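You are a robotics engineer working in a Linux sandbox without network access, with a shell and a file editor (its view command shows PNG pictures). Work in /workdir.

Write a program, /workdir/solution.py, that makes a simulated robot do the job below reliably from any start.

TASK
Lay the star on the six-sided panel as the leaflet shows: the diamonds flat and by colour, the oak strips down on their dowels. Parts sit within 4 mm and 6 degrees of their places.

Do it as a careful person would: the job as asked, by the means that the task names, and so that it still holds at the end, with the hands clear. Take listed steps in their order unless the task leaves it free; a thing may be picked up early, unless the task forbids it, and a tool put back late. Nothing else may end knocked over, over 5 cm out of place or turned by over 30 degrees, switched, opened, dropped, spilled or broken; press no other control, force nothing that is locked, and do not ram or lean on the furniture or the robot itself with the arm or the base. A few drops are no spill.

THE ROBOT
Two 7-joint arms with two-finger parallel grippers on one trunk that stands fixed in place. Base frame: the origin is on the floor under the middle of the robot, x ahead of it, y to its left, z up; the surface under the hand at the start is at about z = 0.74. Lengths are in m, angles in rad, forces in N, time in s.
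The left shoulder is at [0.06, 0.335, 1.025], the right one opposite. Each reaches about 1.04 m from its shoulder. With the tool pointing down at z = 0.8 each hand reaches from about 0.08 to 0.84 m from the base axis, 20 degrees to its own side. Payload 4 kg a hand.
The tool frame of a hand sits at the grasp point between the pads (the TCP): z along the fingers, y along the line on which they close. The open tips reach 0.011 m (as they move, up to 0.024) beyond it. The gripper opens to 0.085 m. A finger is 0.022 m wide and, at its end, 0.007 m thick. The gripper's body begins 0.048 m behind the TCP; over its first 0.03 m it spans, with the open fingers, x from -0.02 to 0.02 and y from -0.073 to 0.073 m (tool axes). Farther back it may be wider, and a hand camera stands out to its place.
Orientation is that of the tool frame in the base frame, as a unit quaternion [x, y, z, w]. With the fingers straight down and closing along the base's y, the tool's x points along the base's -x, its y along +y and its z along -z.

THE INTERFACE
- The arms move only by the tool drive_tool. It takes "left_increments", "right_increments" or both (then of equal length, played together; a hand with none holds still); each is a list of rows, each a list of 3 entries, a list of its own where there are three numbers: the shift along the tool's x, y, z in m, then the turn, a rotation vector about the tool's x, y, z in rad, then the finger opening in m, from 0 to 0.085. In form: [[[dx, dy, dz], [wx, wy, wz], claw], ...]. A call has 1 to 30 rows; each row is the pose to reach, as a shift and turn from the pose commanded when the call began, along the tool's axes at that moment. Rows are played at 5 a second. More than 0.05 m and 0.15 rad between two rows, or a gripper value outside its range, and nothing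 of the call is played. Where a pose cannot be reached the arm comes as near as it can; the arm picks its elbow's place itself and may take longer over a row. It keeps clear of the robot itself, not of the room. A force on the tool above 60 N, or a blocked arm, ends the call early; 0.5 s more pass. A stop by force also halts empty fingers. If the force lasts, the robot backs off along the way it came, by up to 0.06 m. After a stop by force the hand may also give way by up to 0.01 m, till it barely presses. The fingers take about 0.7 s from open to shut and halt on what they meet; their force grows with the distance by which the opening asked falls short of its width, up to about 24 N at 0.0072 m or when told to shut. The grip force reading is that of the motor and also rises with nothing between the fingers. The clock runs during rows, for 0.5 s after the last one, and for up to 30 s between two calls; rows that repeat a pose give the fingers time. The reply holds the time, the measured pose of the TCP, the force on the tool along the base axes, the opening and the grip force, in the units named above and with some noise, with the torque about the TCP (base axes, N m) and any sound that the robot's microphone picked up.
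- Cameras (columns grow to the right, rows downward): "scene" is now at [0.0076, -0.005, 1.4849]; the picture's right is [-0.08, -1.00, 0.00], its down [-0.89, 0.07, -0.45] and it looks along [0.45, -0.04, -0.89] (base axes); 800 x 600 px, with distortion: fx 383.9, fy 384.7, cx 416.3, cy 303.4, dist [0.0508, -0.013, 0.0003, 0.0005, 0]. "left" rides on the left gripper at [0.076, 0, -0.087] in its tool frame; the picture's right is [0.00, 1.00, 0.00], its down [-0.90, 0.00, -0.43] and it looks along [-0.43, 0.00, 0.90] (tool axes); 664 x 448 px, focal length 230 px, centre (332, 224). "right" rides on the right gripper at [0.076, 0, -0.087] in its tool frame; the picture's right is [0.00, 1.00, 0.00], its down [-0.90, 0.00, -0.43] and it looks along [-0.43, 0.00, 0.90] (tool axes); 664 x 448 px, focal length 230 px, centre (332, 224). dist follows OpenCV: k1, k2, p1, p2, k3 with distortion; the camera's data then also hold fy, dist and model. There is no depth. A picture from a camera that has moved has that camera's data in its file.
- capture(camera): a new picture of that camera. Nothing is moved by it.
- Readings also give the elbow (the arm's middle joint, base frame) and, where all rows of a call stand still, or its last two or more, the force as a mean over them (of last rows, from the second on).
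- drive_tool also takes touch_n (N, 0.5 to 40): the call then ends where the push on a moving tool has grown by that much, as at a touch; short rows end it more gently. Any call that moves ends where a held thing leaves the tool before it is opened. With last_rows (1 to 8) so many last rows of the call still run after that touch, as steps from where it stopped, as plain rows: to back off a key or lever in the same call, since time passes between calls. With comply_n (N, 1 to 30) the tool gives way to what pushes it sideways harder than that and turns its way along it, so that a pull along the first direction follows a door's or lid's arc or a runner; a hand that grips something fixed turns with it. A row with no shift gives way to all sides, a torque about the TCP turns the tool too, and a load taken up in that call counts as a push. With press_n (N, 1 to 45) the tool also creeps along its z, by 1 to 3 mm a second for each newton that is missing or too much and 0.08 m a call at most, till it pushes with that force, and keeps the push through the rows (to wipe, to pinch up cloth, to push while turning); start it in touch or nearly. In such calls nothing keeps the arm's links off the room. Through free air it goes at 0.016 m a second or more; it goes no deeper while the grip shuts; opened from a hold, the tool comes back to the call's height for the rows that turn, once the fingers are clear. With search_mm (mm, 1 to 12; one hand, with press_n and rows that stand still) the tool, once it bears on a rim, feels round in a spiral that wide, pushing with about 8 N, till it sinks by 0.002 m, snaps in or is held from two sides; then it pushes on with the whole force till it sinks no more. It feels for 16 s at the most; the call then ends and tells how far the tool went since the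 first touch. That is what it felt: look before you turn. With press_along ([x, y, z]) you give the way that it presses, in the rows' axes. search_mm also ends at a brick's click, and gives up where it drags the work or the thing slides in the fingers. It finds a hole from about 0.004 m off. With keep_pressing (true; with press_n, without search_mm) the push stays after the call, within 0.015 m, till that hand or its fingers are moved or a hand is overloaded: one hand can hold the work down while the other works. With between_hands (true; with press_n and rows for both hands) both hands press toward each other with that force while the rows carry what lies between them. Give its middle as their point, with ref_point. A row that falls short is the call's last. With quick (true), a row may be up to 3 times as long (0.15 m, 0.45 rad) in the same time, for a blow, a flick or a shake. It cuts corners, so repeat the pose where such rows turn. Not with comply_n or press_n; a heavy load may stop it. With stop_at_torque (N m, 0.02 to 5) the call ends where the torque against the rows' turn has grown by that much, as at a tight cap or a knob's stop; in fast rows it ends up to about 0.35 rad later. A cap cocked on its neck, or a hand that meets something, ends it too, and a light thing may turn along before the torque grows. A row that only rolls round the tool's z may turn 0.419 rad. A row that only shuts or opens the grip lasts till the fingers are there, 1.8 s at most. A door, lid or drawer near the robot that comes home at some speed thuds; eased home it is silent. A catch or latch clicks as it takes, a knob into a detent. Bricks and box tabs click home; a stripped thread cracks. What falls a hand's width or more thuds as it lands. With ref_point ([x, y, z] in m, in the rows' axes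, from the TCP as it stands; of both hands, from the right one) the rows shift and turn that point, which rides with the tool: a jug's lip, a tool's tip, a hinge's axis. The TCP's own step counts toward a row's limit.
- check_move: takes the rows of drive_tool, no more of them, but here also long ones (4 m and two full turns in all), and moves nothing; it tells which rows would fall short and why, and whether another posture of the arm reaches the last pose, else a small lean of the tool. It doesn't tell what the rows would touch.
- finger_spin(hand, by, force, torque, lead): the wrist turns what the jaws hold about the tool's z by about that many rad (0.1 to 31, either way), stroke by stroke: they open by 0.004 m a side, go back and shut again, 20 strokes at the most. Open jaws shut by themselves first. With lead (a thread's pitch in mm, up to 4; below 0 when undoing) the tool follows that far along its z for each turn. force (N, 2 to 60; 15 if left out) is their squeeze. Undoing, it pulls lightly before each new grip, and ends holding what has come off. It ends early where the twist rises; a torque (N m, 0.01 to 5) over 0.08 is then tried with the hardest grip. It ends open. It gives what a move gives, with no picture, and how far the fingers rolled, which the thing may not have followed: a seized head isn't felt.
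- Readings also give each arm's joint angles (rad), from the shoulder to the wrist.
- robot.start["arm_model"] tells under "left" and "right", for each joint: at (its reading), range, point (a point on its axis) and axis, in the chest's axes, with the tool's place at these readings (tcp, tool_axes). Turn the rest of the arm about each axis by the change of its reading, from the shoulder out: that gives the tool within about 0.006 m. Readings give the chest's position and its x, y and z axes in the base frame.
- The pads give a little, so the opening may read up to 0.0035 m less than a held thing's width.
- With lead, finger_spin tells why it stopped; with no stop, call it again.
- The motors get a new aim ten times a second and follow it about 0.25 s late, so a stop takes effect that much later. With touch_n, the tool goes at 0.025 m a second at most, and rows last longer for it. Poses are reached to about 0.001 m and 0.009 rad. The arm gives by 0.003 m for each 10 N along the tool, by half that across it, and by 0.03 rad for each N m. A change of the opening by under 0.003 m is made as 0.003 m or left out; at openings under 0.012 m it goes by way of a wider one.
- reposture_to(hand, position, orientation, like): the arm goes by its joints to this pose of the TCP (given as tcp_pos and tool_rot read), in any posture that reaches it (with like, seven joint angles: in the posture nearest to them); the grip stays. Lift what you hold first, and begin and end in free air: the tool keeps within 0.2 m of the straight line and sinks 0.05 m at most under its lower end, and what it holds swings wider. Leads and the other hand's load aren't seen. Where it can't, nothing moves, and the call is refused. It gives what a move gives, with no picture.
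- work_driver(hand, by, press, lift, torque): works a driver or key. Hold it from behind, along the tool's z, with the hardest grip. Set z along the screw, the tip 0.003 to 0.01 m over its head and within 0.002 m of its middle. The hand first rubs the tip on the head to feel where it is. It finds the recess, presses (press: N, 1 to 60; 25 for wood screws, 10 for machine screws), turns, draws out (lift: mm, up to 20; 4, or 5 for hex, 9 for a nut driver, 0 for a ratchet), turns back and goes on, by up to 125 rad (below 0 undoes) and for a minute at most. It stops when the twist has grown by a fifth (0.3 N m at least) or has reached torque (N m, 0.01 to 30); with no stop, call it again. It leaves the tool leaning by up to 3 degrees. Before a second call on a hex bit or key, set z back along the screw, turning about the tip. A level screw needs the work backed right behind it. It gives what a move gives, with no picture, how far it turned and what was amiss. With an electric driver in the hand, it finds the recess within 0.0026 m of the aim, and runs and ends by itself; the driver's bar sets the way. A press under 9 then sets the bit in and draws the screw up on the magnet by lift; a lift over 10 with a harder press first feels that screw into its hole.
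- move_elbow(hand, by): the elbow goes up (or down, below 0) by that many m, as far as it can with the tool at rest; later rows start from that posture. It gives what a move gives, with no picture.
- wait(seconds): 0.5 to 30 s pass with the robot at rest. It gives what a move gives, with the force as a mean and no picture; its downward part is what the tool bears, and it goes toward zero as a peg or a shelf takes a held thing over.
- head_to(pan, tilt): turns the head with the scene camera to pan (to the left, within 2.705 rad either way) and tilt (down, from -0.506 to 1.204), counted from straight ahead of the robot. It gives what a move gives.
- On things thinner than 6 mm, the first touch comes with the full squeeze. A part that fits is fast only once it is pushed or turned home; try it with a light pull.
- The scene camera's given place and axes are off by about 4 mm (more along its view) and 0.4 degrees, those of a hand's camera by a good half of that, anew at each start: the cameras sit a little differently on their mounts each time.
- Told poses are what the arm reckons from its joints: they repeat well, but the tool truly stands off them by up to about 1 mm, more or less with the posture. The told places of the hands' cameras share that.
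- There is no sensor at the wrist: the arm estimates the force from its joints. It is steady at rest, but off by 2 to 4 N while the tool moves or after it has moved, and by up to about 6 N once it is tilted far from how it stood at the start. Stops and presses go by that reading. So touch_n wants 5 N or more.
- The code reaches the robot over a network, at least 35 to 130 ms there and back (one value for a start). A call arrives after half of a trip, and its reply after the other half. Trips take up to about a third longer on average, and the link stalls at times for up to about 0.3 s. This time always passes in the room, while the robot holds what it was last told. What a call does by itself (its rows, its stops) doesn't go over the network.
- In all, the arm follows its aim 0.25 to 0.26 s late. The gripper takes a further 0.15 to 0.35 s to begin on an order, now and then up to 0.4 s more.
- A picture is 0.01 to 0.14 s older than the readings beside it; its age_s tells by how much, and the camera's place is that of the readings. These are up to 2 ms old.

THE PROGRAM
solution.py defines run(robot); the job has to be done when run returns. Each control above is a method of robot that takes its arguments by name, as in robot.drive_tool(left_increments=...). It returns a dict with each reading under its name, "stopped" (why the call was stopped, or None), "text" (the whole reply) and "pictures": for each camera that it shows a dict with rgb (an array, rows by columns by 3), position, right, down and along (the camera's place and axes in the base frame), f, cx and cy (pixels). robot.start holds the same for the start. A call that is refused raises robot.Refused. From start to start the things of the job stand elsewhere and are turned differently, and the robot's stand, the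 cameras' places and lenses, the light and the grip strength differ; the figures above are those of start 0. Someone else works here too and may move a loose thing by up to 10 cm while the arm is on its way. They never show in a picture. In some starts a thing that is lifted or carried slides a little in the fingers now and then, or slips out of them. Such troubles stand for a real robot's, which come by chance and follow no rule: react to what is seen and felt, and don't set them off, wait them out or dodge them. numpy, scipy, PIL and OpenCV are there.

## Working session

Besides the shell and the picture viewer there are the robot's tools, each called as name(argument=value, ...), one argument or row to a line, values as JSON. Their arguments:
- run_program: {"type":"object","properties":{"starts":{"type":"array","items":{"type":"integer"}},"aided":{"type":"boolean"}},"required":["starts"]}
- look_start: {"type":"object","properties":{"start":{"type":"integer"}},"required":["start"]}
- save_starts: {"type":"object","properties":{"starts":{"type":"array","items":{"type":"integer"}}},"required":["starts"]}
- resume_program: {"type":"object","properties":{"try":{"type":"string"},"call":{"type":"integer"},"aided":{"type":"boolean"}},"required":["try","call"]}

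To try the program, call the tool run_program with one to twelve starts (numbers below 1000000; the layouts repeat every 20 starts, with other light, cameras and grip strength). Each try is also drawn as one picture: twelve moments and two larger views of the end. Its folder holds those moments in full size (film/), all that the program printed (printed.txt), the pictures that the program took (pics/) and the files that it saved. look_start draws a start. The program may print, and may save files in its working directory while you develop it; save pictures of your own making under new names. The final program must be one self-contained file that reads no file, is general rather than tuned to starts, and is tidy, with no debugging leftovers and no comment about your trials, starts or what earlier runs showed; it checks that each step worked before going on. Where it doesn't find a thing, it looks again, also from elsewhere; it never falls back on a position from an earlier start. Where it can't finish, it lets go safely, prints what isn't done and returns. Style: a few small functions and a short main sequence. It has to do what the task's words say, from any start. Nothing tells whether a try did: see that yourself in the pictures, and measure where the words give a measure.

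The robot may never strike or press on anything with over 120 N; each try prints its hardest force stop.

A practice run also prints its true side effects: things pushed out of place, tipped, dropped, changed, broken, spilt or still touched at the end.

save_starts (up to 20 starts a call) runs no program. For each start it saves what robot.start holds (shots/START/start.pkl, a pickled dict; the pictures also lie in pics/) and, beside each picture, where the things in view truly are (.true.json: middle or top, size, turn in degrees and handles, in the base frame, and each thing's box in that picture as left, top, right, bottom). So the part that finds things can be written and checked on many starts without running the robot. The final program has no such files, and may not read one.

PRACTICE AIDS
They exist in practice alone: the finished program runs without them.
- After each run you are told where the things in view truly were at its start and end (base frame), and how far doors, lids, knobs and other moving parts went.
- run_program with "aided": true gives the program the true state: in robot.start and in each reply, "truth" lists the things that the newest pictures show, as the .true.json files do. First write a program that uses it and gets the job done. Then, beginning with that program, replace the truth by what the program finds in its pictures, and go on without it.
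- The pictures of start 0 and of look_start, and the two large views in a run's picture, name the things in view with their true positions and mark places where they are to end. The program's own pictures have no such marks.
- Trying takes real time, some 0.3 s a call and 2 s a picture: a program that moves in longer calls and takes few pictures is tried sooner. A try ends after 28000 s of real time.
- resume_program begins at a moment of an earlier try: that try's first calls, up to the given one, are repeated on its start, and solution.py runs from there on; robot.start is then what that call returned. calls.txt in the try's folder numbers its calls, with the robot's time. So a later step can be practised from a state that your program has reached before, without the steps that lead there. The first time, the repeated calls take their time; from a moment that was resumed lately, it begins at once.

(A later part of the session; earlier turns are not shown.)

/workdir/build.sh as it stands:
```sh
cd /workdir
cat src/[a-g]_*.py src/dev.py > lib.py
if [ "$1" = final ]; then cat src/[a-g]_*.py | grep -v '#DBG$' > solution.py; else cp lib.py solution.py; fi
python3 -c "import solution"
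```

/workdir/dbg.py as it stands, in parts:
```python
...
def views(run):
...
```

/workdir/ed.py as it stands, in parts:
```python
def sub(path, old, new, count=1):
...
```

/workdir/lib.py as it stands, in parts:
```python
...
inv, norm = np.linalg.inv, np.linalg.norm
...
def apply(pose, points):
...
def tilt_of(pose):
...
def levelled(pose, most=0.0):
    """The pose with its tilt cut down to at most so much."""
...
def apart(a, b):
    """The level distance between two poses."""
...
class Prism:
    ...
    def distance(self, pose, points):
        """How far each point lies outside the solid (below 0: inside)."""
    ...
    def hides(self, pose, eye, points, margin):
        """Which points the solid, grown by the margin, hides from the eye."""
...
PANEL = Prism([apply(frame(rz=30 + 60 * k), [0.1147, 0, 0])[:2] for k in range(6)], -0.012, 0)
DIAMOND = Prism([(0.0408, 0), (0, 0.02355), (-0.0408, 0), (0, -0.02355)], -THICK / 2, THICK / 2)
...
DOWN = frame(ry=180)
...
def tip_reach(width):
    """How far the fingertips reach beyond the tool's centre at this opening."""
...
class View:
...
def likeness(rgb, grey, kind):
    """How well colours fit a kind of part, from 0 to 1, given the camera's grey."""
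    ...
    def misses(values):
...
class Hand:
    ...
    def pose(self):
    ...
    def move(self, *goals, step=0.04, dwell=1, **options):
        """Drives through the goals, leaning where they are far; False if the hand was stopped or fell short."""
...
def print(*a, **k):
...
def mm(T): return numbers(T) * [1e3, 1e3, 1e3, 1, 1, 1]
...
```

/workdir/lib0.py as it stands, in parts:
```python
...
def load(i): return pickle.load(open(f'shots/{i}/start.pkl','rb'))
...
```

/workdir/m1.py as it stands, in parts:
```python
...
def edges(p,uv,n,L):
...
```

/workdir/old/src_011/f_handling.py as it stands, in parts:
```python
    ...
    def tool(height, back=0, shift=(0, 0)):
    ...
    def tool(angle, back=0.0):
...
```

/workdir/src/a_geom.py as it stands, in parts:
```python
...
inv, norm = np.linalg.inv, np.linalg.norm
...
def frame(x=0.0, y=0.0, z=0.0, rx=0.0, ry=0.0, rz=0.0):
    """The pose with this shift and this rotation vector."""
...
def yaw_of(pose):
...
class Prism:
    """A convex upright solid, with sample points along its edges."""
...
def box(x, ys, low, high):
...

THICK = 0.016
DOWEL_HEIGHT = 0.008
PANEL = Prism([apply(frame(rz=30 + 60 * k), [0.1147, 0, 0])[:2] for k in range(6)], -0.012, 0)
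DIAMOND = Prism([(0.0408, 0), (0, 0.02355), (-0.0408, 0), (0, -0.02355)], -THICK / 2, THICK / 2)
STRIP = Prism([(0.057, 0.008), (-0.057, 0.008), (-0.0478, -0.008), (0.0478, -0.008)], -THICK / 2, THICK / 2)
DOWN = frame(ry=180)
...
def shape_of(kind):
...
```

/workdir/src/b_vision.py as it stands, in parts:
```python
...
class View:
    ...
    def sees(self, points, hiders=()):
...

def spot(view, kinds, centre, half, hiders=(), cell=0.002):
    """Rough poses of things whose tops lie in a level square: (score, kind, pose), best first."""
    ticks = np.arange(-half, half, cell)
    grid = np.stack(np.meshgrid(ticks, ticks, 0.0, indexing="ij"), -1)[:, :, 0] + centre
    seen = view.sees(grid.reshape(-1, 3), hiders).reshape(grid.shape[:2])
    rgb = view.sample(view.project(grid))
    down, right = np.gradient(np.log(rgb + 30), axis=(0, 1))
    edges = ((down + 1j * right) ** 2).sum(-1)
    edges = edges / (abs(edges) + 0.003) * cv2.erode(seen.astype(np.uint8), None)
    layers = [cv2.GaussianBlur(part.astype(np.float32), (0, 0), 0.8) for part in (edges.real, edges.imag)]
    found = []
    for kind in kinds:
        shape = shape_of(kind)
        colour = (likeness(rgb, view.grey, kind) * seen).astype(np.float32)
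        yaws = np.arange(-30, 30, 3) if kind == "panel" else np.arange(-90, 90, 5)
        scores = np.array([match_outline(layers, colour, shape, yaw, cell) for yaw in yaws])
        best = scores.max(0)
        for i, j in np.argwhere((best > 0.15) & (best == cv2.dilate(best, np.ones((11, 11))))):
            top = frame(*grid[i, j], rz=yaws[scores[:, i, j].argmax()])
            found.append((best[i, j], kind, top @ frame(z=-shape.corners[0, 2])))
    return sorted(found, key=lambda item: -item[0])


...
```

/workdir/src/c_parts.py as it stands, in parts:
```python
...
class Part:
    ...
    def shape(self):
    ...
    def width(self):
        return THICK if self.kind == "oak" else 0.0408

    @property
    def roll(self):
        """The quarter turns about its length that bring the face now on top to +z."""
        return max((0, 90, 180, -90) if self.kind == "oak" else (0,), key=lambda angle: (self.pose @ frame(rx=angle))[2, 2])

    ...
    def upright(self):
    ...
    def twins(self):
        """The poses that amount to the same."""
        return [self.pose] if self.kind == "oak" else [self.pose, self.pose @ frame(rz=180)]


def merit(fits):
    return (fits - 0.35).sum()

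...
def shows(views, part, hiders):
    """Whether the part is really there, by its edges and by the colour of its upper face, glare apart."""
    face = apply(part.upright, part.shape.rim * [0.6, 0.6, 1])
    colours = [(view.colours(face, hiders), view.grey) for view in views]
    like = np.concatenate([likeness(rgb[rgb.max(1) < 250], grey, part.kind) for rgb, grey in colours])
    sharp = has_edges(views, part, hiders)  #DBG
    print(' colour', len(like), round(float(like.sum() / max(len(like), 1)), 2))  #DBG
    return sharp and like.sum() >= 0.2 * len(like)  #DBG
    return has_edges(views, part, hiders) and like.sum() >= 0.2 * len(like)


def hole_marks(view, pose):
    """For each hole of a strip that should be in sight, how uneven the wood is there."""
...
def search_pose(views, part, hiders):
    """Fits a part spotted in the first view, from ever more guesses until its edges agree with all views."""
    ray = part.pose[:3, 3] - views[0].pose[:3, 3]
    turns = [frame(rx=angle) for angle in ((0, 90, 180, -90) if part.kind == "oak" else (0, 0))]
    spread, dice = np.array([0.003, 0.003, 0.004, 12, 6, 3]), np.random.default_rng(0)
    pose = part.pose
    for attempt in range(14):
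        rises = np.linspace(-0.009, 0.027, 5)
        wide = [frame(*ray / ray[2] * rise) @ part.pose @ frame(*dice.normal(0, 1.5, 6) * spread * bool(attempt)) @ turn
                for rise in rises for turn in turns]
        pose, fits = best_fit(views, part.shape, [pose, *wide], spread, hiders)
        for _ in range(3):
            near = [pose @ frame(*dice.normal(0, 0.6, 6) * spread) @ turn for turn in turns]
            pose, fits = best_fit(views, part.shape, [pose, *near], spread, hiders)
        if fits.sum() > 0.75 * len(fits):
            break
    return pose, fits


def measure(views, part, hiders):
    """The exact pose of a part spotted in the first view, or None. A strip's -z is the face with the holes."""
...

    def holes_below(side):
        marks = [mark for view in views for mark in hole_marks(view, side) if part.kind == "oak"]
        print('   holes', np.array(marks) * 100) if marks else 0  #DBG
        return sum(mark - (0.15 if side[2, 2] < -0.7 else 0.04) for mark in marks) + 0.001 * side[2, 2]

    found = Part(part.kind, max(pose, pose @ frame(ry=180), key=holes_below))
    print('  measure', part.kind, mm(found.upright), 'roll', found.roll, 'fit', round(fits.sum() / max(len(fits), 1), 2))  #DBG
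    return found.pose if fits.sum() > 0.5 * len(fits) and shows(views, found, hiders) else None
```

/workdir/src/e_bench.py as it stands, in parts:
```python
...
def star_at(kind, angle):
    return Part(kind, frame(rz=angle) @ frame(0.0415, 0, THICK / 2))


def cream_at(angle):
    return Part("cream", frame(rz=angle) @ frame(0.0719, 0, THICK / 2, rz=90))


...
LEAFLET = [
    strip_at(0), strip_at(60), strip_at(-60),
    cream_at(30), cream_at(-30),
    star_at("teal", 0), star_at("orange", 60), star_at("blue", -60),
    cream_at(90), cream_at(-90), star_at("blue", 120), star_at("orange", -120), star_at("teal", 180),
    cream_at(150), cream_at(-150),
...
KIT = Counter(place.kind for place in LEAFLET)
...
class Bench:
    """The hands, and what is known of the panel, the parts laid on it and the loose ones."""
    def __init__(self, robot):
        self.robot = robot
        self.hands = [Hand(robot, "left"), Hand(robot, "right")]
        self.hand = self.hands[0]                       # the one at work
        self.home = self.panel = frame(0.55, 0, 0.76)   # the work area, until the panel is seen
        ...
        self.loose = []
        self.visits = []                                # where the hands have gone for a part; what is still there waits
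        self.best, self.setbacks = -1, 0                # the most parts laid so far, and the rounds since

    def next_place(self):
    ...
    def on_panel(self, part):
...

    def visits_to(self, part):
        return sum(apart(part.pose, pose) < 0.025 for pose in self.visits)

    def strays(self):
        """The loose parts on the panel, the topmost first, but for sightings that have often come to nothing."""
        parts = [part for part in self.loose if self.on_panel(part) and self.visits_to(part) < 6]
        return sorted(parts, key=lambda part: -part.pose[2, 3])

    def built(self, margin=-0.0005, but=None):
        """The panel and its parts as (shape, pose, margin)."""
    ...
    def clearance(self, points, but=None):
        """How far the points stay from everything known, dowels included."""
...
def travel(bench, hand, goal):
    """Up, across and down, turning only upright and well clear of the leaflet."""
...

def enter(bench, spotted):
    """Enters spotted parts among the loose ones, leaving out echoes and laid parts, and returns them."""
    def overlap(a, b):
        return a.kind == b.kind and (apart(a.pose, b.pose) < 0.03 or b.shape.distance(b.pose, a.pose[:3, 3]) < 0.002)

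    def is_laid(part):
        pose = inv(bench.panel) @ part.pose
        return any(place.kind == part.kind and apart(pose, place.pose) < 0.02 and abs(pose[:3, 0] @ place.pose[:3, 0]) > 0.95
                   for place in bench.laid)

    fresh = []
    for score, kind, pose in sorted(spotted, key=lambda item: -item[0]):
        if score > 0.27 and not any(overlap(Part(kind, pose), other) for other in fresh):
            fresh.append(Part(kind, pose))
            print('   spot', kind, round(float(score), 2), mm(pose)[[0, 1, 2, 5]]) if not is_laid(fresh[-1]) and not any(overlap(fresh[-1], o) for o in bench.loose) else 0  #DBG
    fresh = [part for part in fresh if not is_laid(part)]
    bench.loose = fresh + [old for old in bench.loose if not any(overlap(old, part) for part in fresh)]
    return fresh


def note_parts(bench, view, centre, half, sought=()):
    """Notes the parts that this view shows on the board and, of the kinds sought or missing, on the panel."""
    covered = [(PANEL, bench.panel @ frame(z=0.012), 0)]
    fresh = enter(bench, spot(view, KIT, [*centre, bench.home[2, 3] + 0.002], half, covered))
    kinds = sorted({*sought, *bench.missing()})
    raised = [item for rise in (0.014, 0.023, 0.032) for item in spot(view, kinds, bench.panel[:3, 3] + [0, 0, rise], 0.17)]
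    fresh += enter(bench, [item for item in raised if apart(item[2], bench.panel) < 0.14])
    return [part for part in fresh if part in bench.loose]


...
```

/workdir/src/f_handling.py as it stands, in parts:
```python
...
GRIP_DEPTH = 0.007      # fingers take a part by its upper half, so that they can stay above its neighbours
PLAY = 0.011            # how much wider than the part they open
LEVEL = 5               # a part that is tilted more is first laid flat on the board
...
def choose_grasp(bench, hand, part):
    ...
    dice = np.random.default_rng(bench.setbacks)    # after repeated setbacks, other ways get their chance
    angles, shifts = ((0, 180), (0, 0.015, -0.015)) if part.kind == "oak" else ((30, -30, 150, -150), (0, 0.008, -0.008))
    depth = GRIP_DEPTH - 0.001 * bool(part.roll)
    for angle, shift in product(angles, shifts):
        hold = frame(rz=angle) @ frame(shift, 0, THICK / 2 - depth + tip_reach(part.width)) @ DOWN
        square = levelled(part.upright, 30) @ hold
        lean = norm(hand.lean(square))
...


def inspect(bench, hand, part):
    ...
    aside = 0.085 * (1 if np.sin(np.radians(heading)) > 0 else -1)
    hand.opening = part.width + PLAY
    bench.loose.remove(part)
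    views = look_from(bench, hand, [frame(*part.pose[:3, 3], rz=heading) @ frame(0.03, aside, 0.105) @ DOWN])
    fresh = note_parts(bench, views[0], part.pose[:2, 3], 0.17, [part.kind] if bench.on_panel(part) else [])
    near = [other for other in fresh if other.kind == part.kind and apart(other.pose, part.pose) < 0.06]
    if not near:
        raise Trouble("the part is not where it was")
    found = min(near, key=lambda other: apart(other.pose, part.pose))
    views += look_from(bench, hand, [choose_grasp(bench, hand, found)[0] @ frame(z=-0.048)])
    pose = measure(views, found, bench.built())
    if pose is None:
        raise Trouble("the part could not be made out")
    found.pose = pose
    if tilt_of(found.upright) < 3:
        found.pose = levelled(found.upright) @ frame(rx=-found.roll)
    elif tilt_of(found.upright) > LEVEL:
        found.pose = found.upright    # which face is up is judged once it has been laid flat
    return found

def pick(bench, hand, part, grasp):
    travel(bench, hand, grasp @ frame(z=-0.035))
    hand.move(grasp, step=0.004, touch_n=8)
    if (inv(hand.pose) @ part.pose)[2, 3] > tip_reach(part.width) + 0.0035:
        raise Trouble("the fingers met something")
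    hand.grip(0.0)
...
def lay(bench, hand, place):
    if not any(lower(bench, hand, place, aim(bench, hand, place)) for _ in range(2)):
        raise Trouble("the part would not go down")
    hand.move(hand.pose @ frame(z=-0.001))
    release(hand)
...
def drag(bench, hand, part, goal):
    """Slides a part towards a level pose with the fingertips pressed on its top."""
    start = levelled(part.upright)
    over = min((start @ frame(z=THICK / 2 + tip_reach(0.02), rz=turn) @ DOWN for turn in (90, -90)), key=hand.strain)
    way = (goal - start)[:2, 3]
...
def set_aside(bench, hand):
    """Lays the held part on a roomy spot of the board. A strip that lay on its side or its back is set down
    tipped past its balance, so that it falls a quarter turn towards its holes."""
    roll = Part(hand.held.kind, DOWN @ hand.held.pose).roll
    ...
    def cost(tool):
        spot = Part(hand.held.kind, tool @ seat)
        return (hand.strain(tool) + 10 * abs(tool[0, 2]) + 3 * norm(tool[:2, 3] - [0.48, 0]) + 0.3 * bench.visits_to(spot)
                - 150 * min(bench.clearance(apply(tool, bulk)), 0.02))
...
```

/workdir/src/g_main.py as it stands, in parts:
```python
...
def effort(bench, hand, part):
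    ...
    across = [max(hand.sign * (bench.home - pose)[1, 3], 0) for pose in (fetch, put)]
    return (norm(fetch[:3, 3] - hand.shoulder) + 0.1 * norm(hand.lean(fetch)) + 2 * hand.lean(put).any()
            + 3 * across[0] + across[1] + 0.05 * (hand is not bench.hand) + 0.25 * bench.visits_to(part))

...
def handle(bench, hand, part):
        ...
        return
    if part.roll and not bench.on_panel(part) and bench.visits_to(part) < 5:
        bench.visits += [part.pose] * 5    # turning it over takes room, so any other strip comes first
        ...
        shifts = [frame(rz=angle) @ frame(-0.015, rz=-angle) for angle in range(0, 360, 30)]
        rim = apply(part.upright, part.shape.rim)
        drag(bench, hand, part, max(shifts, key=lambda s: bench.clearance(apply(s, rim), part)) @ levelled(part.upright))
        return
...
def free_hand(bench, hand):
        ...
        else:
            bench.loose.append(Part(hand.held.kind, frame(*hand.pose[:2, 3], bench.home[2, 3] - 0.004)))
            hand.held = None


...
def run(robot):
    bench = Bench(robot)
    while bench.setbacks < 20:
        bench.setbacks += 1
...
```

```bash
cd /workdir; cp -r src old/src_023; cat ed.py; cat > e1.py <<'E'
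from ed import sub
sub('a_geom.py','''DIAMOND = Prism([(0.0408, 0), (0, 0.02355), (-0.0408, 0), (0, -0.02355)], -THICK / 2, THICK / 2)
''','''DIAMOND = Prism([(0.0353, 0.0204), (-0.0118, 0.0204), (-0.0353, -0.0204), (0.0118, -0.0204)], -THICK / 2, THICK / 2)
ON_EDGE = box(0.0236, (-THICK / 2, THICK / 2), -BROAD / 2, BROAD / 2)    # what is under the top of a standing diamond
''')
sub('a_geom.py','''THICK = 0.016
''','''THICK = 0.016
BROAD = 0.0408      # a diamond's width from side to side
''')
sub('b_vision.py','''def spot(view, kinds, centre, half, hiders=(), cell=0.002):''','''def spot(view, kinds, centre, half, hiders=(), cell=0.002, on_edge=False):''')
sub('b_vision.py','''        shape = shape_of(kind)
        colour''','''        shape = ON_EDGE if on_edge else shape_of(kind)
        colour''')
sub('b_vision.py','''top @ frame(z=-shape.corners[0, 2])))''','''top @ frame(z=-shape.corners[0, 2], rx=90 * on_edge)))''')
sub('c_parts.py','''        return THICK if self.kind == "oak" else 0.0408
''','''        return THICK if self.kind == "oak" or self.roll % 180 else BROAD

    @property
    def height(self):
        return BROAD if self.kind != "oak" and self.roll % 180 else THICK
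''')
sub('c_parts.py','''        """The quarter turns about its length that bring the face now on top to +z."""
        return max((0, 90, 180, -90) if self.kind == "oak" else (0,), key=lambda angle: (self.pose @ frame(rx=angle))[2, 2])''',
'''        """The quarter turns about its x, which runs along a side, that bring the face now on top to +z."""
        return max((0, 90, 180, -90), key=lambda angle: (self.pose @ frame(rx=angle))[2, 2])''')
sub('e_bench.py','frame(0.0415, 0, THICK / 2))','frame(0.0415, 0, THICK / 2, rz=-30))')
sub('e_bench.py','frame(0.0719, 0, THICK / 2, rz=90))','frame(0.0719, 0, THICK / 2, rz=60))')
E
python3 e1.py; sh build.sh
cat > t13.py <<'E'
from dbg import *
import sys
np.set_printoptions(precision=0,suppress=True,linewidth=200)
CASES=[('023_start33','teal',(551,-266),range(125,150)),('023_start33','cream',(476,-275),range(125,150)),('023_start39','teal',(468,-125),range(195,220)),('023_start41','teal',(590,-73),range(225,247)),('023_start41','cream',(609,188),range(52,80))]
for run,kind,xy,ids in CASES:
    V=views(run); c=np.array([*xy,0])/1e3; print(run,kind)
    for i in ids:
        v=V[i]
        if not v.sees(np.array([c+[0,0,0.78]]))[0]: continue
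        a=[s for s in L.spot(v,[kind],c+[0,0,0.763],0.1) if L.norm(s[2][:2,3]-c[:2])<0.06][:1]
        b=[s for s in L.spot(v,[kind],c+[0,0,0.79],0.1,on_edge=True) if L.norm(s[2][:2,3]-c[:2])<0.06][:2]
        f=lambda s:f'{s[0]:.2f} {(s[2][:2,3]-c[:2])*1e3} {L.yaw_of(s[2]):.0f}'
        print('  ',i,v.side,round(L.norm(v.pose[:3,3]-c-[0,0,.77]),2),'flat',[f(s) for s in a],'edge',[f(s) for s in b])
E
python3 t13.py
```

```text
def sub(path, old, new, count=1):
    s=open('/workdir/src/'+path).read()
    assert old in s, (path, old)
    open('/workdir/src/'+path,'w').write(s.replace(old,new,count))
023_start33 teal
   125 right 0.26 flat [] edge ['0.65 [ 2. 14.] 80']
   126 right 0.3 flat ['0.32 [ 6. -2.] 85'] edge ['0.43 [ 2. 14.] 80', '0.22 [-14.  16.] 80']
   128 left 0.49 flat ['0.40 [  8. -10.] 85'] edge ['0.29 [ 2. 14.] 80', '0.27 [ 4. 30.] 85']
   129 right 0.3 flat ['0.15 [14. 36.] 30'] edge ['0.66 [ 2. 12.] 80', '0.49 [ -4. -22.] 80']
   130 right 0.33 flat ['0.41 [6. 8.] 30'] edge ['0.65 [ 2. 12.] 80', '0.47 [-12. -24.] 60']
   131 right 0.2 flat [] edge ['0.65 [ 2. 12.] 80']
   132 right 0.23 flat [] edge ['0.69 [ 2. 12.] 80']
   133 right 0.3 flat ['0.30 [  2. -10.] 80'] edge ['0.67 [ 2. 12.] 80']
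   134 right 0.2 flat ['0.39 [6. 4.] 45'] edge ['0.61 [ 0. 10.] 80', '0.37 [-10. -18.] 60']
   135 right 0.16 flat ['0.17 [-2.  4.] 65'] edge ['0.61 [ 4. 12.] 80']
   136 right 0.24 flat [] edge ['0.66 [ 2. 12.] 80']
   137 right 0.3 flat ['0.39 [  4. -10.] 80'] edge ['0.64 [ 0. 12.] 80']
   138 right 0.2 flat ['0.15 [2. 6.] 65'] edge ['0.66 [ 0. 12.] 80']
   139 right 0.24 flat [] edge ['0.68 [ 2. 12.] 80']
   140 right 0.3 flat ['0.40 [  4. -10.] 80'] edge ['0.64 [ 2. 12.] 80', '0.25 [-12.  34.] -90']
   141 right 0.23 flat ['0.28 [4. 2.] 25'] edge ['0.70 [ 0. 12.] 80', '0.46 [-14.  12.] 85']
   142 right 0.16 flat ['0.27 [-2.  6.] 75'] edge ['0.61 [ 4. 12.] 80']
   143 right 0.23 flat [] edge ['0.70 [ 2. 12.] 80']
   144 right 0.3 flat ['0.27 [ 0. -8.] 80'] edge ['0.66 [ 2. 12.] 80', '0.16 [-10.  34.] 85']
   145 right 0.2 flat [] edge ['0.63 [ 2. 12.] 80']
   146 right 0.23 flat [] edge ['0.68 [ 2. 12.] 80']
   147 right 0.3 flat ['0.27 [  0. -10.] 80'] edge ['0.66 [ 2. 12.] 80', '0.17 [-4. 42.] -70']
   149 left 0.49 flat ['0.40 [ 6. -8.] 85'] edge ['0.29 [ 2. 14.] 85', '0.27 [-14.  32.] -90']
023_start33 cream
   125 right 0.28 flat [] edge ['0.66 [12.  4.] 15']
   126 right 0.29 flat [] edge []
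   129 right 0.3 flat ['0.29 [4. 4.] 10'] edge ['0.54 [10.  2.] 15']
   130 right 0.3 flat ['0.29 [6. 4.] -15'] edge ['0.59 [10.  2.] 15', '0.47 [-18. -10.] 30']
   132 right 0.25 flat [] edge ['0.66 [12.  4.] 15']
   133 right 0.3 flat ['0.16 [  8. -14.] -50'] edge ['0.68 [10.  4.] 15']
   134 right 0.18 flat ['0.20 [4. 6.] 0'] edge ['0.52 [10.  2.] 20', '0.41 [-8. -6.] 20']
   136 right 0.26 flat [] edge ['0.66 [10.  4.] 20']
   137 right 0.3 flat [] edge ['0.50 [10.  4.] 20']
   138 right 0.21 flat [] edge ['0.21 [10.  6.] 10']
   139 right 0.26 flat [] edge ['0.68 [12.  4.] 15']
   140 right 0.3 flat [] edge ['0.50 [12.  4.] 20']
   141 right 0.22 flat ['0.19 [2. 0.] -45'] edge ['0.57 [10.  4.] 15']
   142 right 0.2 flat [] edge ['0.61 [12.  4.] 20']
   143 right 0.25 flat [] edge ['0.65 [12.  4.] 15']
   144 right 0.3 flat ['0.15 [  6. -14.] -50'] edge ['0.67 [10.  4.] 15']
   146 right 0.25 flat [] edge ['0.63 [12.  4.] 20']
   147 right 0.3 flat [] edge ['0.68 [10.  4.] 20']
023_start39 teal
   197 right 0.3 flat [] edge ['0.46 [ 10. -20.] -65']
   198 right 0.3 flat ['0.30 [2. 4.] 65'] edge ['0.58 [-4. 10.] -75', '0.50 [  0. -20.] -90']
   199 right 0.2 flat [] edge ['0.64 [-6. 10.] -75']
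   201 right 0.28 flat ['0.35 [-4. -8.] 40'] edge ['0.62 [-2. 12.] -70']
   202 right 0.22 flat ['0.25 [0. 0.] 55'] edge ['0.63 [-6. 10.] -75']
   203 right 0.28 flat [] edge ['0.55 [-6. 12.] -75']
   207 right 0.3 flat [] edge ['0.47 [ 10. -20.] -65']
   208 right 0.3 flat ['0.29 [0. 6.] 60'] edge ['0.60 [-4. 10.] -75', '0.49 [  0. -20.] -90']
   209 right 0.21 flat ['0.15 [ 4. -4.] -90'] edge ['0.62 [-6. 10.] -75']
   210 right 0.29 flat [] edge ['0.61 [-4. 12.] -75']
   211 right 0.28 flat ['0.38 [-4. -8.] 40'] edge ['0.61 [-4. 14.] -70']
   212 right 0.22 flat ['0.25 [0. 0.] 55'] edge ['0.63 [-6. 10.] -75']
   213 right 0.28 flat [] edge ['0.55 [-6. 12.] -75']
   217 right 0.3 flat [] edge ['0.46 [ 10. -20.] -65']
   218 right 0.3 flat ['0.30 [2. 4.] 65'] edge ['0.58 [-4. 10.] -70', '0.50 [  0. -20.] -90']
   219 right 0.2 flat [] edge ['0.65 [-6. 10.] -75']
023_start41 teal
   225 right 0.3 flat ['0.29 [0. 2.] -55'] edge ['0.35 [14. -6.] -20', '0.34 [-12.   0.] -5']
   226 right 0.31 flat ['0.36 [-4.  6.] -60'] edge ['0.66 [-12.   2.] -5', '0.35 [ -6. -14.] 0']
   227 right 0.2 flat ['0.17 [ 0. 12.] -65'] edge ['0.63 [-12.   2.] -10']
   228 right 0.27 flat ['0.40 [-2. -6.] 0'] edge ['0.67 [-10.   4.] -5', '0.48 [-8. 18.] -5']
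   232 right 0.3 flat ['0.30 [0. 2.] -55'] edge ['0.35 [14. -8.] -20', '0.33 [-12.   0.] -5']
   233 right 0.31 flat ['0.35 [-2.  4.] -60'] edge ['0.66 [-12.   2.] -5']
   234 right 0.21 flat ['0.17 [ 0. 12.] -65'] edge ['0.64 [-12.   2.] -10']
   235 right 0.27 flat ['0.39 [-2. -6.] 0'] edge ['0.66 [-10.   4.] -5', '0.49 [-8. 18.] -5']
   237 right 0.23 flat ['0.27 [0. 0.] -10'] edge ['0.66 [-10.   4.] -5']
   238 right 0.16 flat ['0.38 [-4. -6.] -25'] edge ['0.46 [-10.   2.] -10', '0.31 [14.  4.] 10']
   239 right 0.26 flat ['0.44 [-4. -8.] -15'] edge ['0.64 [-10.   4.] -10', '0.30 [16. 18.] 0']
   240 right 0.3 flat ['0.24 [ 4. -2.] 0'] edge ['0.36 [10. 18.] 75', '0.22 [ 0. 34.] -10']
   241 right 0.2 flat ['0.31 [-2. -2.] -10'] edge ['0.66 [-10.   2.] -10']
   242 right 0.16 flat ['0.36 [-2. -4.] -25'] edge ['0.44 [-10.   2.] -5', '0.31 [16.  4.] 10']
   243 right 0.26 flat ['0.43 [ -4. -10.] -15'] edge ['0.62 [-10.   4.] -5', '0.31 [16. 18.] 0']
   244 right 0.3 flat ['0.26 [ 4. -2.] 0'] edge ['0.37 [10. 16.] 75', '0.24 [ 0. 34.] -10']
   245 right 0.23 flat ['0.32 [-2. -2.] -10'] edge ['0.65 [-10.   2.] -10']
   246 right 0.16 flat ['0.34 [-2. -4.] -25'] edge ['0.44 [-10.   2.] -10', '0.32 [14.  4.] 10']
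023_start41 cream
   52 left 0.2 flat ['0.17 [-22.   6.] 85'] edge ['0.36 [-4. 16.] -30']
   53 left 0.26 flat ['0.38 [44.  2.] -90'] edge ['0.62 [-4.  6.] -30', '0.32 [36. 10.] -60']
   55 left 0.2 flat ['0.29 [ 2. 12.] -80'] edge ['0.67 [-4.  6.] -30', '0.53 [30.  8.] -80']
   56 left 0.18 flat ['0.47 [42.  4.] -85'] edge ['0.32 [10. -4.] -35', '0.32 [38. 10.] -55']
   57 left 0.25 flat ['0.42 [42.  6.] -90'] edge ['0.64 [-4.  6.] -30', '0.33 [36. 10.] -60']
   58 left 0.28 flat ['0.28 [42. -2.] -90'] edge ['0.39 [30. -8.] -80']
   59 left 0.2 flat ['0.31 [12.  6.] -80'] edge ['0.66 [-4.  6.] -30', '0.50 [30.  8.] -80']
   60 left 0.18 flat ['0.49 [42.  4.] -85'] edge ['0.34 [ 8. -2.] -35', '0.28 [38. 12.] -55']
   61 left 0.25 flat ['0.44 [42.  4.] -90'] edge ['0.66 [-4.  6.] -30', '0.34 [30.  6.] -80']
   62 left 0.28 flat ['0.32 [38.  0.] -85'] edge ['0.41 [ 32. -14.] -85']
   63 left 0.21 flat ['0.32 [14.  6.] -80'] edge ['0.64 [-4.  6.] -30', '0.51 [28.  8.] -80']
   64 left 0.18 flat ['0.34 [44.  4.] -90'] edge ['0.64 [-4.  6.] -30', '0.51 [30.  8.] -80']
   65 left 0.26 flat ['0.38 [ 4. 14.] -85'] edge ['0.63 [-4.  6.] -30', '0.42 [30.  6.] -80']
   66 left 0.27 flat ['0.32 [ 4. 44.] 80'] edge ['0.46 [-6.  6.] -35', '0.30 [ -8. -12.] -30']
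   67 left 0.2 flat ['0.22 [36.  0.] -75'] edge ['0.60 [-4.  8.] -35', '0.60 [28. 10.] -80']
   68 left 0.14 flat ['0.33 [46.  0.] -90'] edge ['0.55 [30. 10.] -80', '0.52 [-4.  6.] -30']
   69 left 0.26 flat ['0.50 [42.  8.] -90'] edge ['0.48 [ -4. -10.] -30', '0.35 [14. 38.] -90']
   70 left 0.27 flat ['0.33 [ 6. 46.] -85'] edge ['0.56 [-14.  -6.] -30', '0.33 [10. 40.] -90']
   71 left 0.19 flat ['0.46 [ 8. 50.] -85'] edge ['0.53 [-12.  -2.] -30', '0.36 [-14.  44.] -90']
   72 left 0.14 flat ['0.52 [44.  2.] -90'] edge ['0.42 [ 2. 38.] -90', '0.39 [-12.  -4.] -30']
   73 left 0.26 flat ['0.50 [44.  4.] -90'] edge ['0.65 [-12.  -4.] -30', '0.39 [16. 38.] -90']
   75 left 0.22 flat ['0.47 [ 8. 50.] -80'] edge ['0.60 [-12.  -4.] -30', '0.36 [-14.  42.] -90']
   76 left 0.14 flat ['0.51 [44.  2.] -90'] edge ['0.41 [-12.  -4.] -30', '0.32 [14. 38.] -90']
   77 left 0.26 flat ['0.51 [42.  6.] -90'] edge ['0.63 [-12.  -6.] -30', '0.40 [14. 38.] -90']
   79 left 0.22 flat ['0.48 [ 6. 52.] -80'] edge ['0.59 [-14.  -2.] -30', '0.35 [-14.  42.] -90']
```

```bash
cd /workdir; cat > t14.py <<'E'
from dbg import *
import sys,time
np.set_printoptions(precision=0,suppress=True,linewidth=200)
D=['cream','teal','orange','blue']
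for run in sys.argv[1:]:
    V=views(run); B=pickle.load(open(f'runs/{run}/bench.pkl','rb')); out=[]; n=0; t0=time.time()
    for i in range(8,len(V),3):
        v=V[i]; st=[b for b in B if b['view']<=i+2]; st=st[-1] if st else B[0]
        if v.width<0.045 and v.width>0.005 and v.tool[2,3]<0.83: continue
        n+=1; h=st['home'][2,3]; c=v.tool[:2,3]; eye=v.pose[:3,3]
        S=L.spot(v,D,[*c,h+0.002],0.17,[(L.PANEL,st['panel']@L.frame(z=0.012),0)])
        S+=[s for s in L.spot(v,D,st['panel'][:3,3]+[0,0,0.014],0.17) if L.apart(s[2],st['panel'])<0.14]
        S=[(*s,0) for s in S]+[(s[0]-0.18,s[1],s[2],1) for s in L.spot(v,D,[*c,h+0.029],0.17,on_edge=True)]
        kept=[]
        for s in sorted(S,key=lambda s:-s[0]):
            far=np.array([2*s[2][:3,3]-eye])
            if s[0]>0.27 and not any(o[1]==s[1] and (L.apart(o[2],s[2])<0.03 or L.DIAMOND.hides(o[2],eye,far,0.004)[0]) for o in kept): kept.append(s)
        out+=[f"{i}:{s[1][0]}{s[0]+0.18:.2f}{s[2][:2,3]*1e3}{'P' if L.apart(s[2],st['panel'])<0.13 else ''}" for s in kept if s[3]]
    print(run,n,'views',round(time.time()-t0),'s',len(out),' '.join(out))
E
python3 t14.py 023_start31 023_start35 020_start6 & python3 t14.py 020_start3 020_start12 021_start20; wait
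```

```text
020_start3 30 views 60 s 0 
020_start12 31 views 62 s 0 
021_start20 35 views 67 s 0 
023_start31 72 views 146 s 4 137:c0.63[474. -44.]P 140:c0.48[476. -43.]P 146:c0.54[470. -38.]P 251:o0.45[ 484. -109.]P
023_start35 52 views 102 s 0 
020_start6 28 views 56 s 0 
```

```bash
cd /workdir; cat > e2.py <<'E'
from ed import sub
# parts
sub('c_parts.py','''    face = apply(part.upright, part.shape.rim * [0.6, 0.6, 1])
    colours = [(view.colours(face, hiders), view.grey) for view in views]
    like = np.concatenate([likeness(rgb[rgb.max(1) < 250], grey, part.kind) for rgb, grey in colours])
''','''    face = apply(part.upright, (part.shape if part.height == THICK else ON_EDGE).rim * [0.5, 0.6, 1])
    colours = [(view.colours(face, hiders), view.grey) for view in views]
    like = np.concatenate([likeness(rgb[(rgb.max(1) < 250) | (part.kind == "cream")], grey, part.kind) for rgb, grey in colours])
''')
sub('c_parts.py','''    turns = [frame(rx=angle) for angle in ((0, 90, 180, -90) if part.kind == "oak" else (0, 0))]
''','''    turns = [frame(rx=angle) for angle in ((0, 90, 180, -90) if part.kind == "oak" else (0, 0))]
    if part.roll and part.kind != "oak":    # its top looks the same whichever way it slants
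        turns = [frame(x=-0.0118), frame(x=0.0118, ry=180)]
''')
sub('c_parts.py','''            near = [pose @ frame(*dice.normal(0, 0.6, 6) * spread) @ turn for turn in turns]
''','''            near = [pose @ frame(*dice.normal(0, 0.6, 6) * spread) @ inv(turns[0]) @ turn for turn in turns]
''')
sub('c_parts.py','''    def holes_below(side):
        marks = [mark for view in views for mark in hole_marks(view, side) if part.kind == "oak"]
        print('   holes', np.array(marks) * 100) if marks else 0  #DBG
        return sum(mark - (0.15 if side[2, 2] < -0.7 else 0.04) for mark in marks) + 0.001 * side[2, 2]

    found = Part(part.kind, max(pose, pose @ frame(ry=180), key=holes_below))
''','''    def aptness(side):
        marks = [mark for view in views for mark in hole_marks(view, side.pose) if part.kind == "oak"]
        print('   holes', np.array(marks) * 100) if marks else 0  #DBG
        holes = sum(mark - (0.15 if side.roll == 180 else 0.04) for mark in marks)
        return holes + side.upright[2, 2] + 0.001 * side.pose[2, 2]

    flip = frame(ry=180) if part.kind == "oak" else frame(rz=60) @ frame(rx=180)    # it has the same outline either way
    found = max(Part(part.kind, pose), Part(part.kind, pose @ flip), key=aptness)
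''')
# bench
sub('e_bench.py','''        self.visits = []                                # where the hands have gone for a part; what is still there waits
''','''        self.visits = []                                # where the hands have gone for a part; what is still there waits
        self.misses = []                                # where they found none
''')
sub('e_bench.py','''    def visits_to(self, part):
        return sum(apart(part.pose, pose) < 0.025 for pose in self.visits)

    def strays(self):
        """The loose parts on the panel, the topmost first, but for sightings that have often come to nothing."""
        parts = [part for part in self.loose if self.on_panel(part) and self.visits_to(part) < 6]
''','''    def strays(self):
        """The loose parts on the panel, the topmost first, but for sightings that have twice come to nothing."""
        parts = [part for part in self.loose if self.on_panel(part) and part.count_near(self.misses) < 2]
''')
sub('c_parts.py','''        return [self.pose] if self.kind == "oak" else [self.pose, self.pose @ frame(rz=180)]
''','''        return [self.pose] if self.kind == "oak" else [self.pose, self.pose @ frame(rz=180)]

    def count_near(self, poses):
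        return sum(apart(self.pose, pose) < 0.025 for pose in poses)
''')
sub('e_bench.py','''def enter(bench, spotted):
    """Enters spotted parts among the loose ones, leaving out echoes and laid parts, and returns them."""
    def overlap(a, b):
        return a.kind == b.kind and (apart(a.pose, b.pose) < 0.03 or b.shape.distance(b.pose, a.pose[:3, 3]) < 0.002)

    def is_laid(part):
        pose = inv(bench.panel) @ part.pose
        return any(place.kind == part.kind and apart(pose, place.pose) < 0.02 and abs(pose[:3, 0] @ place.pose[:3, 0]) > 0.95
                   for place in bench.laid)

    fresh = []
    for score, kind, pose in sorted(spotted, key=lambda item: -item[0]):
        if score > 0.27 and not any(overlap(Part(kind, pose), other) for other in fresh):
            fresh.append(Part(kind, pose))
            print('   spot', kind, round(float(score), 2), mm(pose)[[0, 1, 2, 5]]) if not is_laid(fresh[-1]) and not any(overlap(fresh[-1], o) for o in bench.loose) else 0  #DBG
    fresh = [part for part in fresh if not is_laid(part)]
''','''def enter(bench, view, spotted):
    """Enters spotted parts among the loose ones, leaving out echoes and laid parts, and returns them."""
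    eye = view.pose[:3, 3]

    def overlap(a, b):
        in_line = b.shape.hides(b.pose, eye, 2 * a.pose[None, :3, 3] - eye, 0.003)[0]
        return a.kind == b.kind and (apart(a.pose, b.pose) < 0.03 or in_line)

    def is_laid(part):
        laid = [Part(place.kind, bench.panel @ place.pose) for place in bench.laid if place.shape is part.shape]
        return any(overlap(part, other) if part.roll else apart(part.pose, other.pose) < 0.02
                   and abs(part.pose[:3, 0] @ other.pose[:3, 0]) > 0.95 for other in laid)

    fresh = []
    for score, kind, pose in sorted(spotted, key=lambda item: -item[0]):
        if score > 0.27 and not any(overlap(Part(kind, pose), other) for other in fresh):
            fresh.append(Part(kind, pose))
            print('   spot', kind, round(float(score), 2), mm(fresh[-1].upright)[[0, 1, 2, 5]], 'EDGE' * bool(fresh[-1].roll)) if not is_laid(fresh[-1]) and not any(overlap(fresh[-1], o) for o in bench.loose) else 0  #DBG
    fresh = [part for part in fresh if not is_laid(part)]
''')
sub('e_bench.py','''    """Notes the parts that this view shows on the board and, of the kinds sought or missing, on the panel."""
    covered = [(PANEL, bench.panel @ frame(z=0.012), 0)]
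    fresh = enter(bench, spot(view, KIT, [*centre, bench.home[2, 3] + 0.002], half, covered))
''','''    """Notes the parts that this view shows on the board or on edge and, of the kinds sought or missing, on the panel."""
    covered = [(PANEL, bench.panel @ frame(z=0.012), 0)]
    lying = spot(view, KIT, [*centre, bench.home[2, 3] + 0.002], half, covered)
    standing = spot(view, KIT.keys() - {"oak"}, [*centre, bench.home[2, 3] + 0.029], half, on_edge=True)
    fresh = enter(bench, view, lying + [(score - 0.18, kind, pose) for score, kind, pose in standing])
''')
sub('e_bench.py','''    fresh += enter(bench, [item''','''    fresh += enter(bench, view, [item''')
# handling
sub('f_handling.py','''    angles, shifts = ((0, 180), (0, 0.015, -0.015)) if part.kind == "oak" else ((30, -30, 150, -150), (0, 0.008, -0.008))
    depth = GRIP_DEPTH - 0.001 * bool(part.roll)
    for angle, shift in product(angles, shifts):
        hold = frame(rz=angle) @ frame(shift, 0, THICK / 2 - depth + tip_reach(part.width)) @ DOWN
''','''    angles, shifts = ((0, 180), (0, 0.015, -0.015)) if part.width == THICK else ((0, 60, 180, -120), (0, 0.008, -0.008))
    depth = 0.012 if part.height == BROAD else GRIP_DEPTH - 0.001 * bool(part.roll)
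    for angle, shift in product(angles, shifts):
        hold = frame(rz=angle) @ frame(shift, 0, part.height / 2 - depth + tip_reach(part.width)) @ DOWN
''')
sub('f_handling.py','''    bench.loose.remove(part)
    views = look_from''','''    bench.loose.remove(part)
    bench.misses.append(part.pose)
    views = look_from''')
sub('f_handling.py','''    found = min(near, key=lambda other: apart(other.pose, part.pose))
''','''    found = min(near, key=lambda other: apart(other.pose, part.pose))
    hand.opening = BROAD + PLAY if part.kind != "oak" else hand.opening
''') if 0 else 0
sub('f_handling.py','''    found.pose = pose
    if tilt_of(found.upright) < 3:
        found.pose = levelled(found.upright) @ frame(rx=-found.roll)
    elif tilt_of(found.upright) > LEVEL:
''','''    found.pose = pose
    bench.misses.pop()
    if tilt_of(found.upright) < 3:
        found.pose = levelled(found.upright) @ frame(rx=-found.roll)
    elif tilt_of(found.upright) > LEVEL and found.kind == "oak":
''')
sub('f_handling.py','''    travel(bench, hand, grasp @ frame(z=-0.035))
    hand.move(grasp, step=0.004, touch_n=8)
    if (inv(hand.pose) @ part.pose)[2, 3] > tip_reach(part.width) + 0.0035:
''','''    hand.opening = part.width + PLAY
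    travel(bench, hand, grasp @ frame(z=-0.035))
    hand.move(grasp, step=0.004, touch_n=8)
    if (inv(hand.pose) @ part.pose)[2, 3] - part.height / 2 > tip_reach(part.width) - 0.0045:
''')
sub('f_handling.py','''frame(z=THICK / 2 + tip_reach(0.02), rz=turn)''','''frame(z=part.height / 2 + tip_reach(0.02), rz=turn)''')
sub('f_handling.py','''A strip that lay on its side or its back is set down
    tipped past its balance, so that it falls a quarter turn towards its holes."""''','''One that stood on edge or lay on its back is set down
    tipped past its balance, so that it falls a quarter turn towards its underside."""''')
sub('f_handling.py','0.3 * bench.visits_to(spot)','0.3 * spot.count_near(bench.visits)')
sub('g_main.py','''            + 3 * across[0] + across[1] + 0.05 * (hand is not bench.hand) + 0.25 * bench.visits_to(part))''',
'''            + 3 * across[0] + across[1] + change * (hand is not bench.hand) + 0.25 * part.count_near(bench.visits))''')
sub('g_main.py','''    return (norm(fetch[:3, 3]''','''    change = -0.4 if bench.setbacks % 4 == 3 else 0.05    # after repeated setbacks the other hand and its camera get a turn
    return (norm(fetch[:3, 3]''')
sub('g_main.py','''    if part.roll and not bench.on_panel(part) and bench.visits_to(part) < 5:''','''    if part.kind == "oak" and part.roll and not bench.on_panel(part) and part.count_near(bench.visits) < 5:''')
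sub('g_main.py','''        rim = apply(part.upright, part.shape.rim)
        drag(bench, hand, part, max(shifts, key=lambda s: bench.clearance(apply(s, rim), part)) @ levelled(part.upright))''',
'''        edges = apply(part.pose, part.shape.points)
        upper = edges[edges[:, 2] > part.pose[2, 3]]
        drag(bench, hand, part, max(shifts, key=lambda s: bench.clearance(apply(s, upper), part)) @ levelled(part.upright))''')
sub('g_main.py','''            bench.loose.append(Part(hand.held.kind, frame(*hand.pose[:2, 3], bench.home[2, 3] - 0.004)))
            hand.held = None
''','''            bench.loose.append(Part(hand.held.kind, frame(*hand.pose[:2, 3], bench.home[2, 3] - 0.004)))
            hand.held, bench.misses = None, []
''')
sub('f_handling.py','''for _ in range(2)):
        raise Trouble''','''for _ in range(2)):
        bench.misses.clear()    # something may be in the way after all
        raise Trouble''')
sub('g_main.py','bench.setbacks < 20','bench.setbacks < 25')
E
python3 e2.py; sh build.sh
cat > t15.py <<'E'
from dbg import *
import sys,time,io,contextlib
np.set_printoptions(precision=1,suppress=True,linewidth=200)
CASES=[('023_start33','teal',(551,-266),[(134,135),(141,142)]),('023_start33','cream',(476,-275),[(134,133),(141,142),(129,130)]),('023_start39','teal',(468,-125),[(211,212),(201,202),(209,210)]),('023_start41','teal',(590,-73),[(237,238),(241,242),(245,246)]),('023_start41','cream',(609,188),[(55,56),(59,60),(63,64),(67,68),(71,72)]),('023_start31','cream',(456,-23),[(168,169),(172,173),(140,141),(146,147)])]
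for run,kind,xy,ids in CASES:
    V=views(run); c=np.array([*xy,0])/1e3; print(run,kind); B=pickle.load(open(f'runs/{run}/bench.pkl','rb'))
    for a,b in ids:
        st=[s for s in B if s['view']<=a][-1]
        class R: start={}
        bench=L.Bench(R()); bench.home,bench.panel=st['home'],st['panel']; bench.laid=[L.LEAFLET[i] for i in st['laid']]
        t=time.time()
        with contextlib.redirect_stdout(io.StringIO()): fresh=L.note_parts(bench,V[a],c[:2],0.17)
        near=[p for p in fresh if p.kind==kind and L.norm(p.pose[:2,3]-c[:2])<0.06]
        if not near: print('   none',a); continue
        f=min(near,key=lambda p:L.norm(p.pose[:2,3]-c[:2])); t1=time.time()
        o=io.StringIO()
        with contextlib.redirect_stdout(o): p=L.measure([V[a],V[b]],f,bench.built())
        print('  ',a,len(near),'roll',f.roll,p is not None,o.getvalue().replace('\n',' '),round(t1-t,1),round(time.time()-t1,1))
E
python3 t15.py
```

```text
023_start33 teal
   134 1 roll -90 True   measure teal [ 551.3 -265.8  768.8   -0.4   -0.5   80.6] roll -90 fit 0.79    edges teal [(114, 0.86), (91, 0.74)] colour 92 0.91  2.6 0.3
   141 1 roll -90 True   measure teal [ 551.  -265.7  768.7    0.5    0.2   80.8] roll -90 fit 0.79    edges teal [(91, 0.7), (114, 0.86)] colour 92 1.0  2.6 0.3
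023_start33 cream
   134 1 roll -90 True   measure cream [ 475.9 -275.   769.1   -0.3    0.2   16.9] roll -90 fit 0.75    edges cream [(114, 0.79), (91, 0.7)] colour 92 1.0  2.6 0.3
   141 1 roll -90 True   measure cream [ 475.7 -274.4  768.9   -0.     0.3   16.4] roll -90 fit 0.78    edges cream [(114, 0.77), (84, 0.79)] colour 92 0.99  2.5 0.3
   129 1 roll -90 True   measure cream [ 476.2 -275.2  770.1    0.9   -0.1   17.5] roll -90 fit 0.73    edges cream [(95, 0.78), (114, 0.7)] colour 92 1.0  2.5 3.7
023_start39 teal
   211 1 roll -90 True   measure teal [ 467.4 -125.9  768.4   -0.8   -0.4  106.2] roll -90 fit 0.76    edges teal [(91, 0.59), (114, 0.91)] colour 92 0.89  2.5 0.3
   201 1 roll -90 True   measure teal [ 467.4 -126.   768.3   -0.8   -0.4  106.1] roll -90 fit 0.77    edges teal [(91, 0.61), (114, 0.91)] colour 92 0.89  2.5 0.3
   209 1 roll -90 True   measure teal [ 467.1 -125.5  768.7    0.2   -1.4  106.7] roll -90 fit 0.79    edges teal [(91, 0.9), (84, 0.68)] colour 92 0.83  2.6 0.3
023_start41 teal
   237 1 roll -90 True   measure teal [590.2 -72.8 769.8   1.    1.8 172.7] roll -90 fit 0.74    edges teal [(91, 0.8), (104, 0.71)] colour 92 1.0  2.7 4.1
   241 1 roll -90 True   measure teal [590.4 -73.1 768.8   0.2   1.  172.9] roll -90 fit 0.83    edges teal [(114, 0.86), (104, 0.79)] colour 92 1.0  2.8 0.3
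   245 1 roll -90 True   measure teal [590.2 -73.1 768.9   0.8   1.2 172.8] roll -90 fit 0.79    edges teal [(114, 0.86), (103, 0.75)] colour 92 1.0  2.7 0.3
023_start41 cream
   55 1 roll 0 False   measure cream [607.8 199.1 768.3   3.5  -4.7  90.7] roll 0 fit 0.41  4.3 3.2
   59 1 roll 0 False   measure cream [610.8 195.6 773.9   7.5  -5.1  92.6] roll 0 fit 0.48  4.1 3.0
   63 1 roll 0 False   measure cream [608.3 198.1 777.7   7.7 -17.8  90.6] roll 0 fit 0.45  3.9 3.0
   67 2 roll -90 True   measure cream [616.7 191.5 770.5  -5.7 -12.8 146.8] roll -90 fit 0.67    edges cream [(46, 0.74), (84, 0.65)] colour 92 1.0  4.0 2.9
   71 2 roll -90 True   measure cream [611.7 186.1 771.6  -9.8 -33.6 146.7] roll -90 fit 0.59    edges cream [(91, 0.6), (114, 0.68)] colour 92 0.97  4.0 3.1
023_start31 cream
   168 1 roll 0 True   measure cream [455.3 -22.9 766.9 -32.  -23.8 -42.9] roll 0 fit 0.86    edges cream [(114, 0.83), (114, 0.89)] colour 120 1.0  4.2 1.8
   172 1 roll 0 True   measure cream [455.1 -21.6 766.8 -33.8 -21.4 -48. ] roll 0 fit 0.86    edges cream [(91, 0.86), (91, 0.87)] colour 120 1.0  4.2 0.3
   140 1 roll 0 True   measure cream [460.9 -23.  768.1 -33.8 -24.5 -50.6] roll 0 fit 0.75    edges cream [(108, 0.76), (114, 0.78)] colour 120 1.0  3.9 1.1
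   146 1 roll 0 True   measure cream [459.1 -23.  768.2 -36.2 -24.5 -47.9] roll 0 fit 0.85    edges cream [(114, 0.88), (114, 0.83)] colour 120 0.99  4.2 1.9
```

```bash
cd /workdir; cat > e3.py <<'E'
from ed import sub
sub('e_bench.py','''    lying = spot(view, KIT, [*centre, bench.home[2, 3] + 0.002], half, covered)
    standing = spot(view, KIT.keys() - {"oak"}, [*centre, bench.home[2, 3] + 0.029], half, on_edge=True)
    fresh = enter(bench, view, lying + [(score - 0.18, kind, pose) for score, kind, pose in standing])
''','''    standing = spot(view, sorted(KIT.keys() - {"oak"}), [*centre, bench.home[2, 3] + 0.029], half, on_edge=True)
    spotted = [(score - 0.18, kind, pose) for score, kind, pose in standing]
    spotted += spot(view, KIT, [*centre, bench.home[2, 3] + 0.002], half, covered)
    enter(bench, view, spotted)
''')
sub('e_bench.py','''    fresh += enter(bench, view, [item for item in raised if apart(item[2], bench.panel) < 0.14])
    return [part for part in fresh if part in bench.loose]
''','''    return enter(bench, view, spotted + [item for item in raised if apart(item[2], bench.panel) < 0.14])
''')
E
python3 e3.py; sh build.sh; python3 t15.py | tail -12;  python3 t11.py 023_start41:55,56,71,72
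```

```text
   245 1 roll -90 True   measure teal [590.2 -73.1 768.9   0.8   1.2 172.8] roll -90 fit 0.79    edges teal [(114, 0.86), (103, 0.75)] colour 92 1.0  2.6 0.3
023_start41 cream
   55 1 roll -90 True   measure cream [615.5 191.  771.   -2.5 -11.5 147. ] roll -90 fit 0.75    edges cream [(114, 0.78), (90, 0.71)] colour 92 1.0  3.9 2.9
   59 1 roll -90 True   measure cream [615.7 191.  770.9  -3.2 -11.9 146.5] roll -90 fit 0.66    edges cream [(114, 0.79), (67, 0.44)] colour 92 1.0  4.1 2.9
   63 1 roll -90 True   measure cream [615.7 191.3 770.4  -2.8 -11.7 146.7] roll -90 fit 0.77    edges cream [(114, 0.83), (114, 0.73)] colour 92 1.0  4.1 0.3
   67 2 roll -90 True   measure cream [616.7 191.5 770.5  -5.7 -12.8 146.8] roll -90 fit 0.67    edges cream [(46, 0.74), (84, 0.65)] colour 92 1.0  4.2 2.6
   71 2 roll -90 True   measure cream [611.7 186.1 771.6  -9.8 -33.6 146.7] roll -90 fit 0.59    edges cream [(91, 0.6), (114, 0.68)] colour 92 0.97  3.7 3.0
023_start31 cream
   168 1 roll 0 True   measure cream [455.3 -22.9 766.9 -32.  -23.8 -42.9] roll 0 fit 0.86    edges cream [(114, 0.83), (114, 0.89)] colour 120 1.0  4.2 1.7
   172 1 roll 0 True   measure cream [455.1 -21.6 766.8 -33.8 -21.4 -48. ] roll 0 fit 0.86    edges cream [(91, 0.86), (91, 0.87)] colour 120 1.0  4.2 0.3
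   140 1 roll 0 True   measure cream [460.9 -23.  768.1 -33.8 -24.5 -50.6] roll 0 fit 0.75    edges cream [(108, 0.76), (114, 0.78)] colour 120 1.0  4.2 0.9
   146 1 roll -90 True   measure cream [ 488.7  -34.4  760.7   14.2   -6.3 -173.3] roll -90 fit 0.54    edges cream [(57, 0.73), (65, 0.37)] colour 92 0.83  4.1 3.5
```

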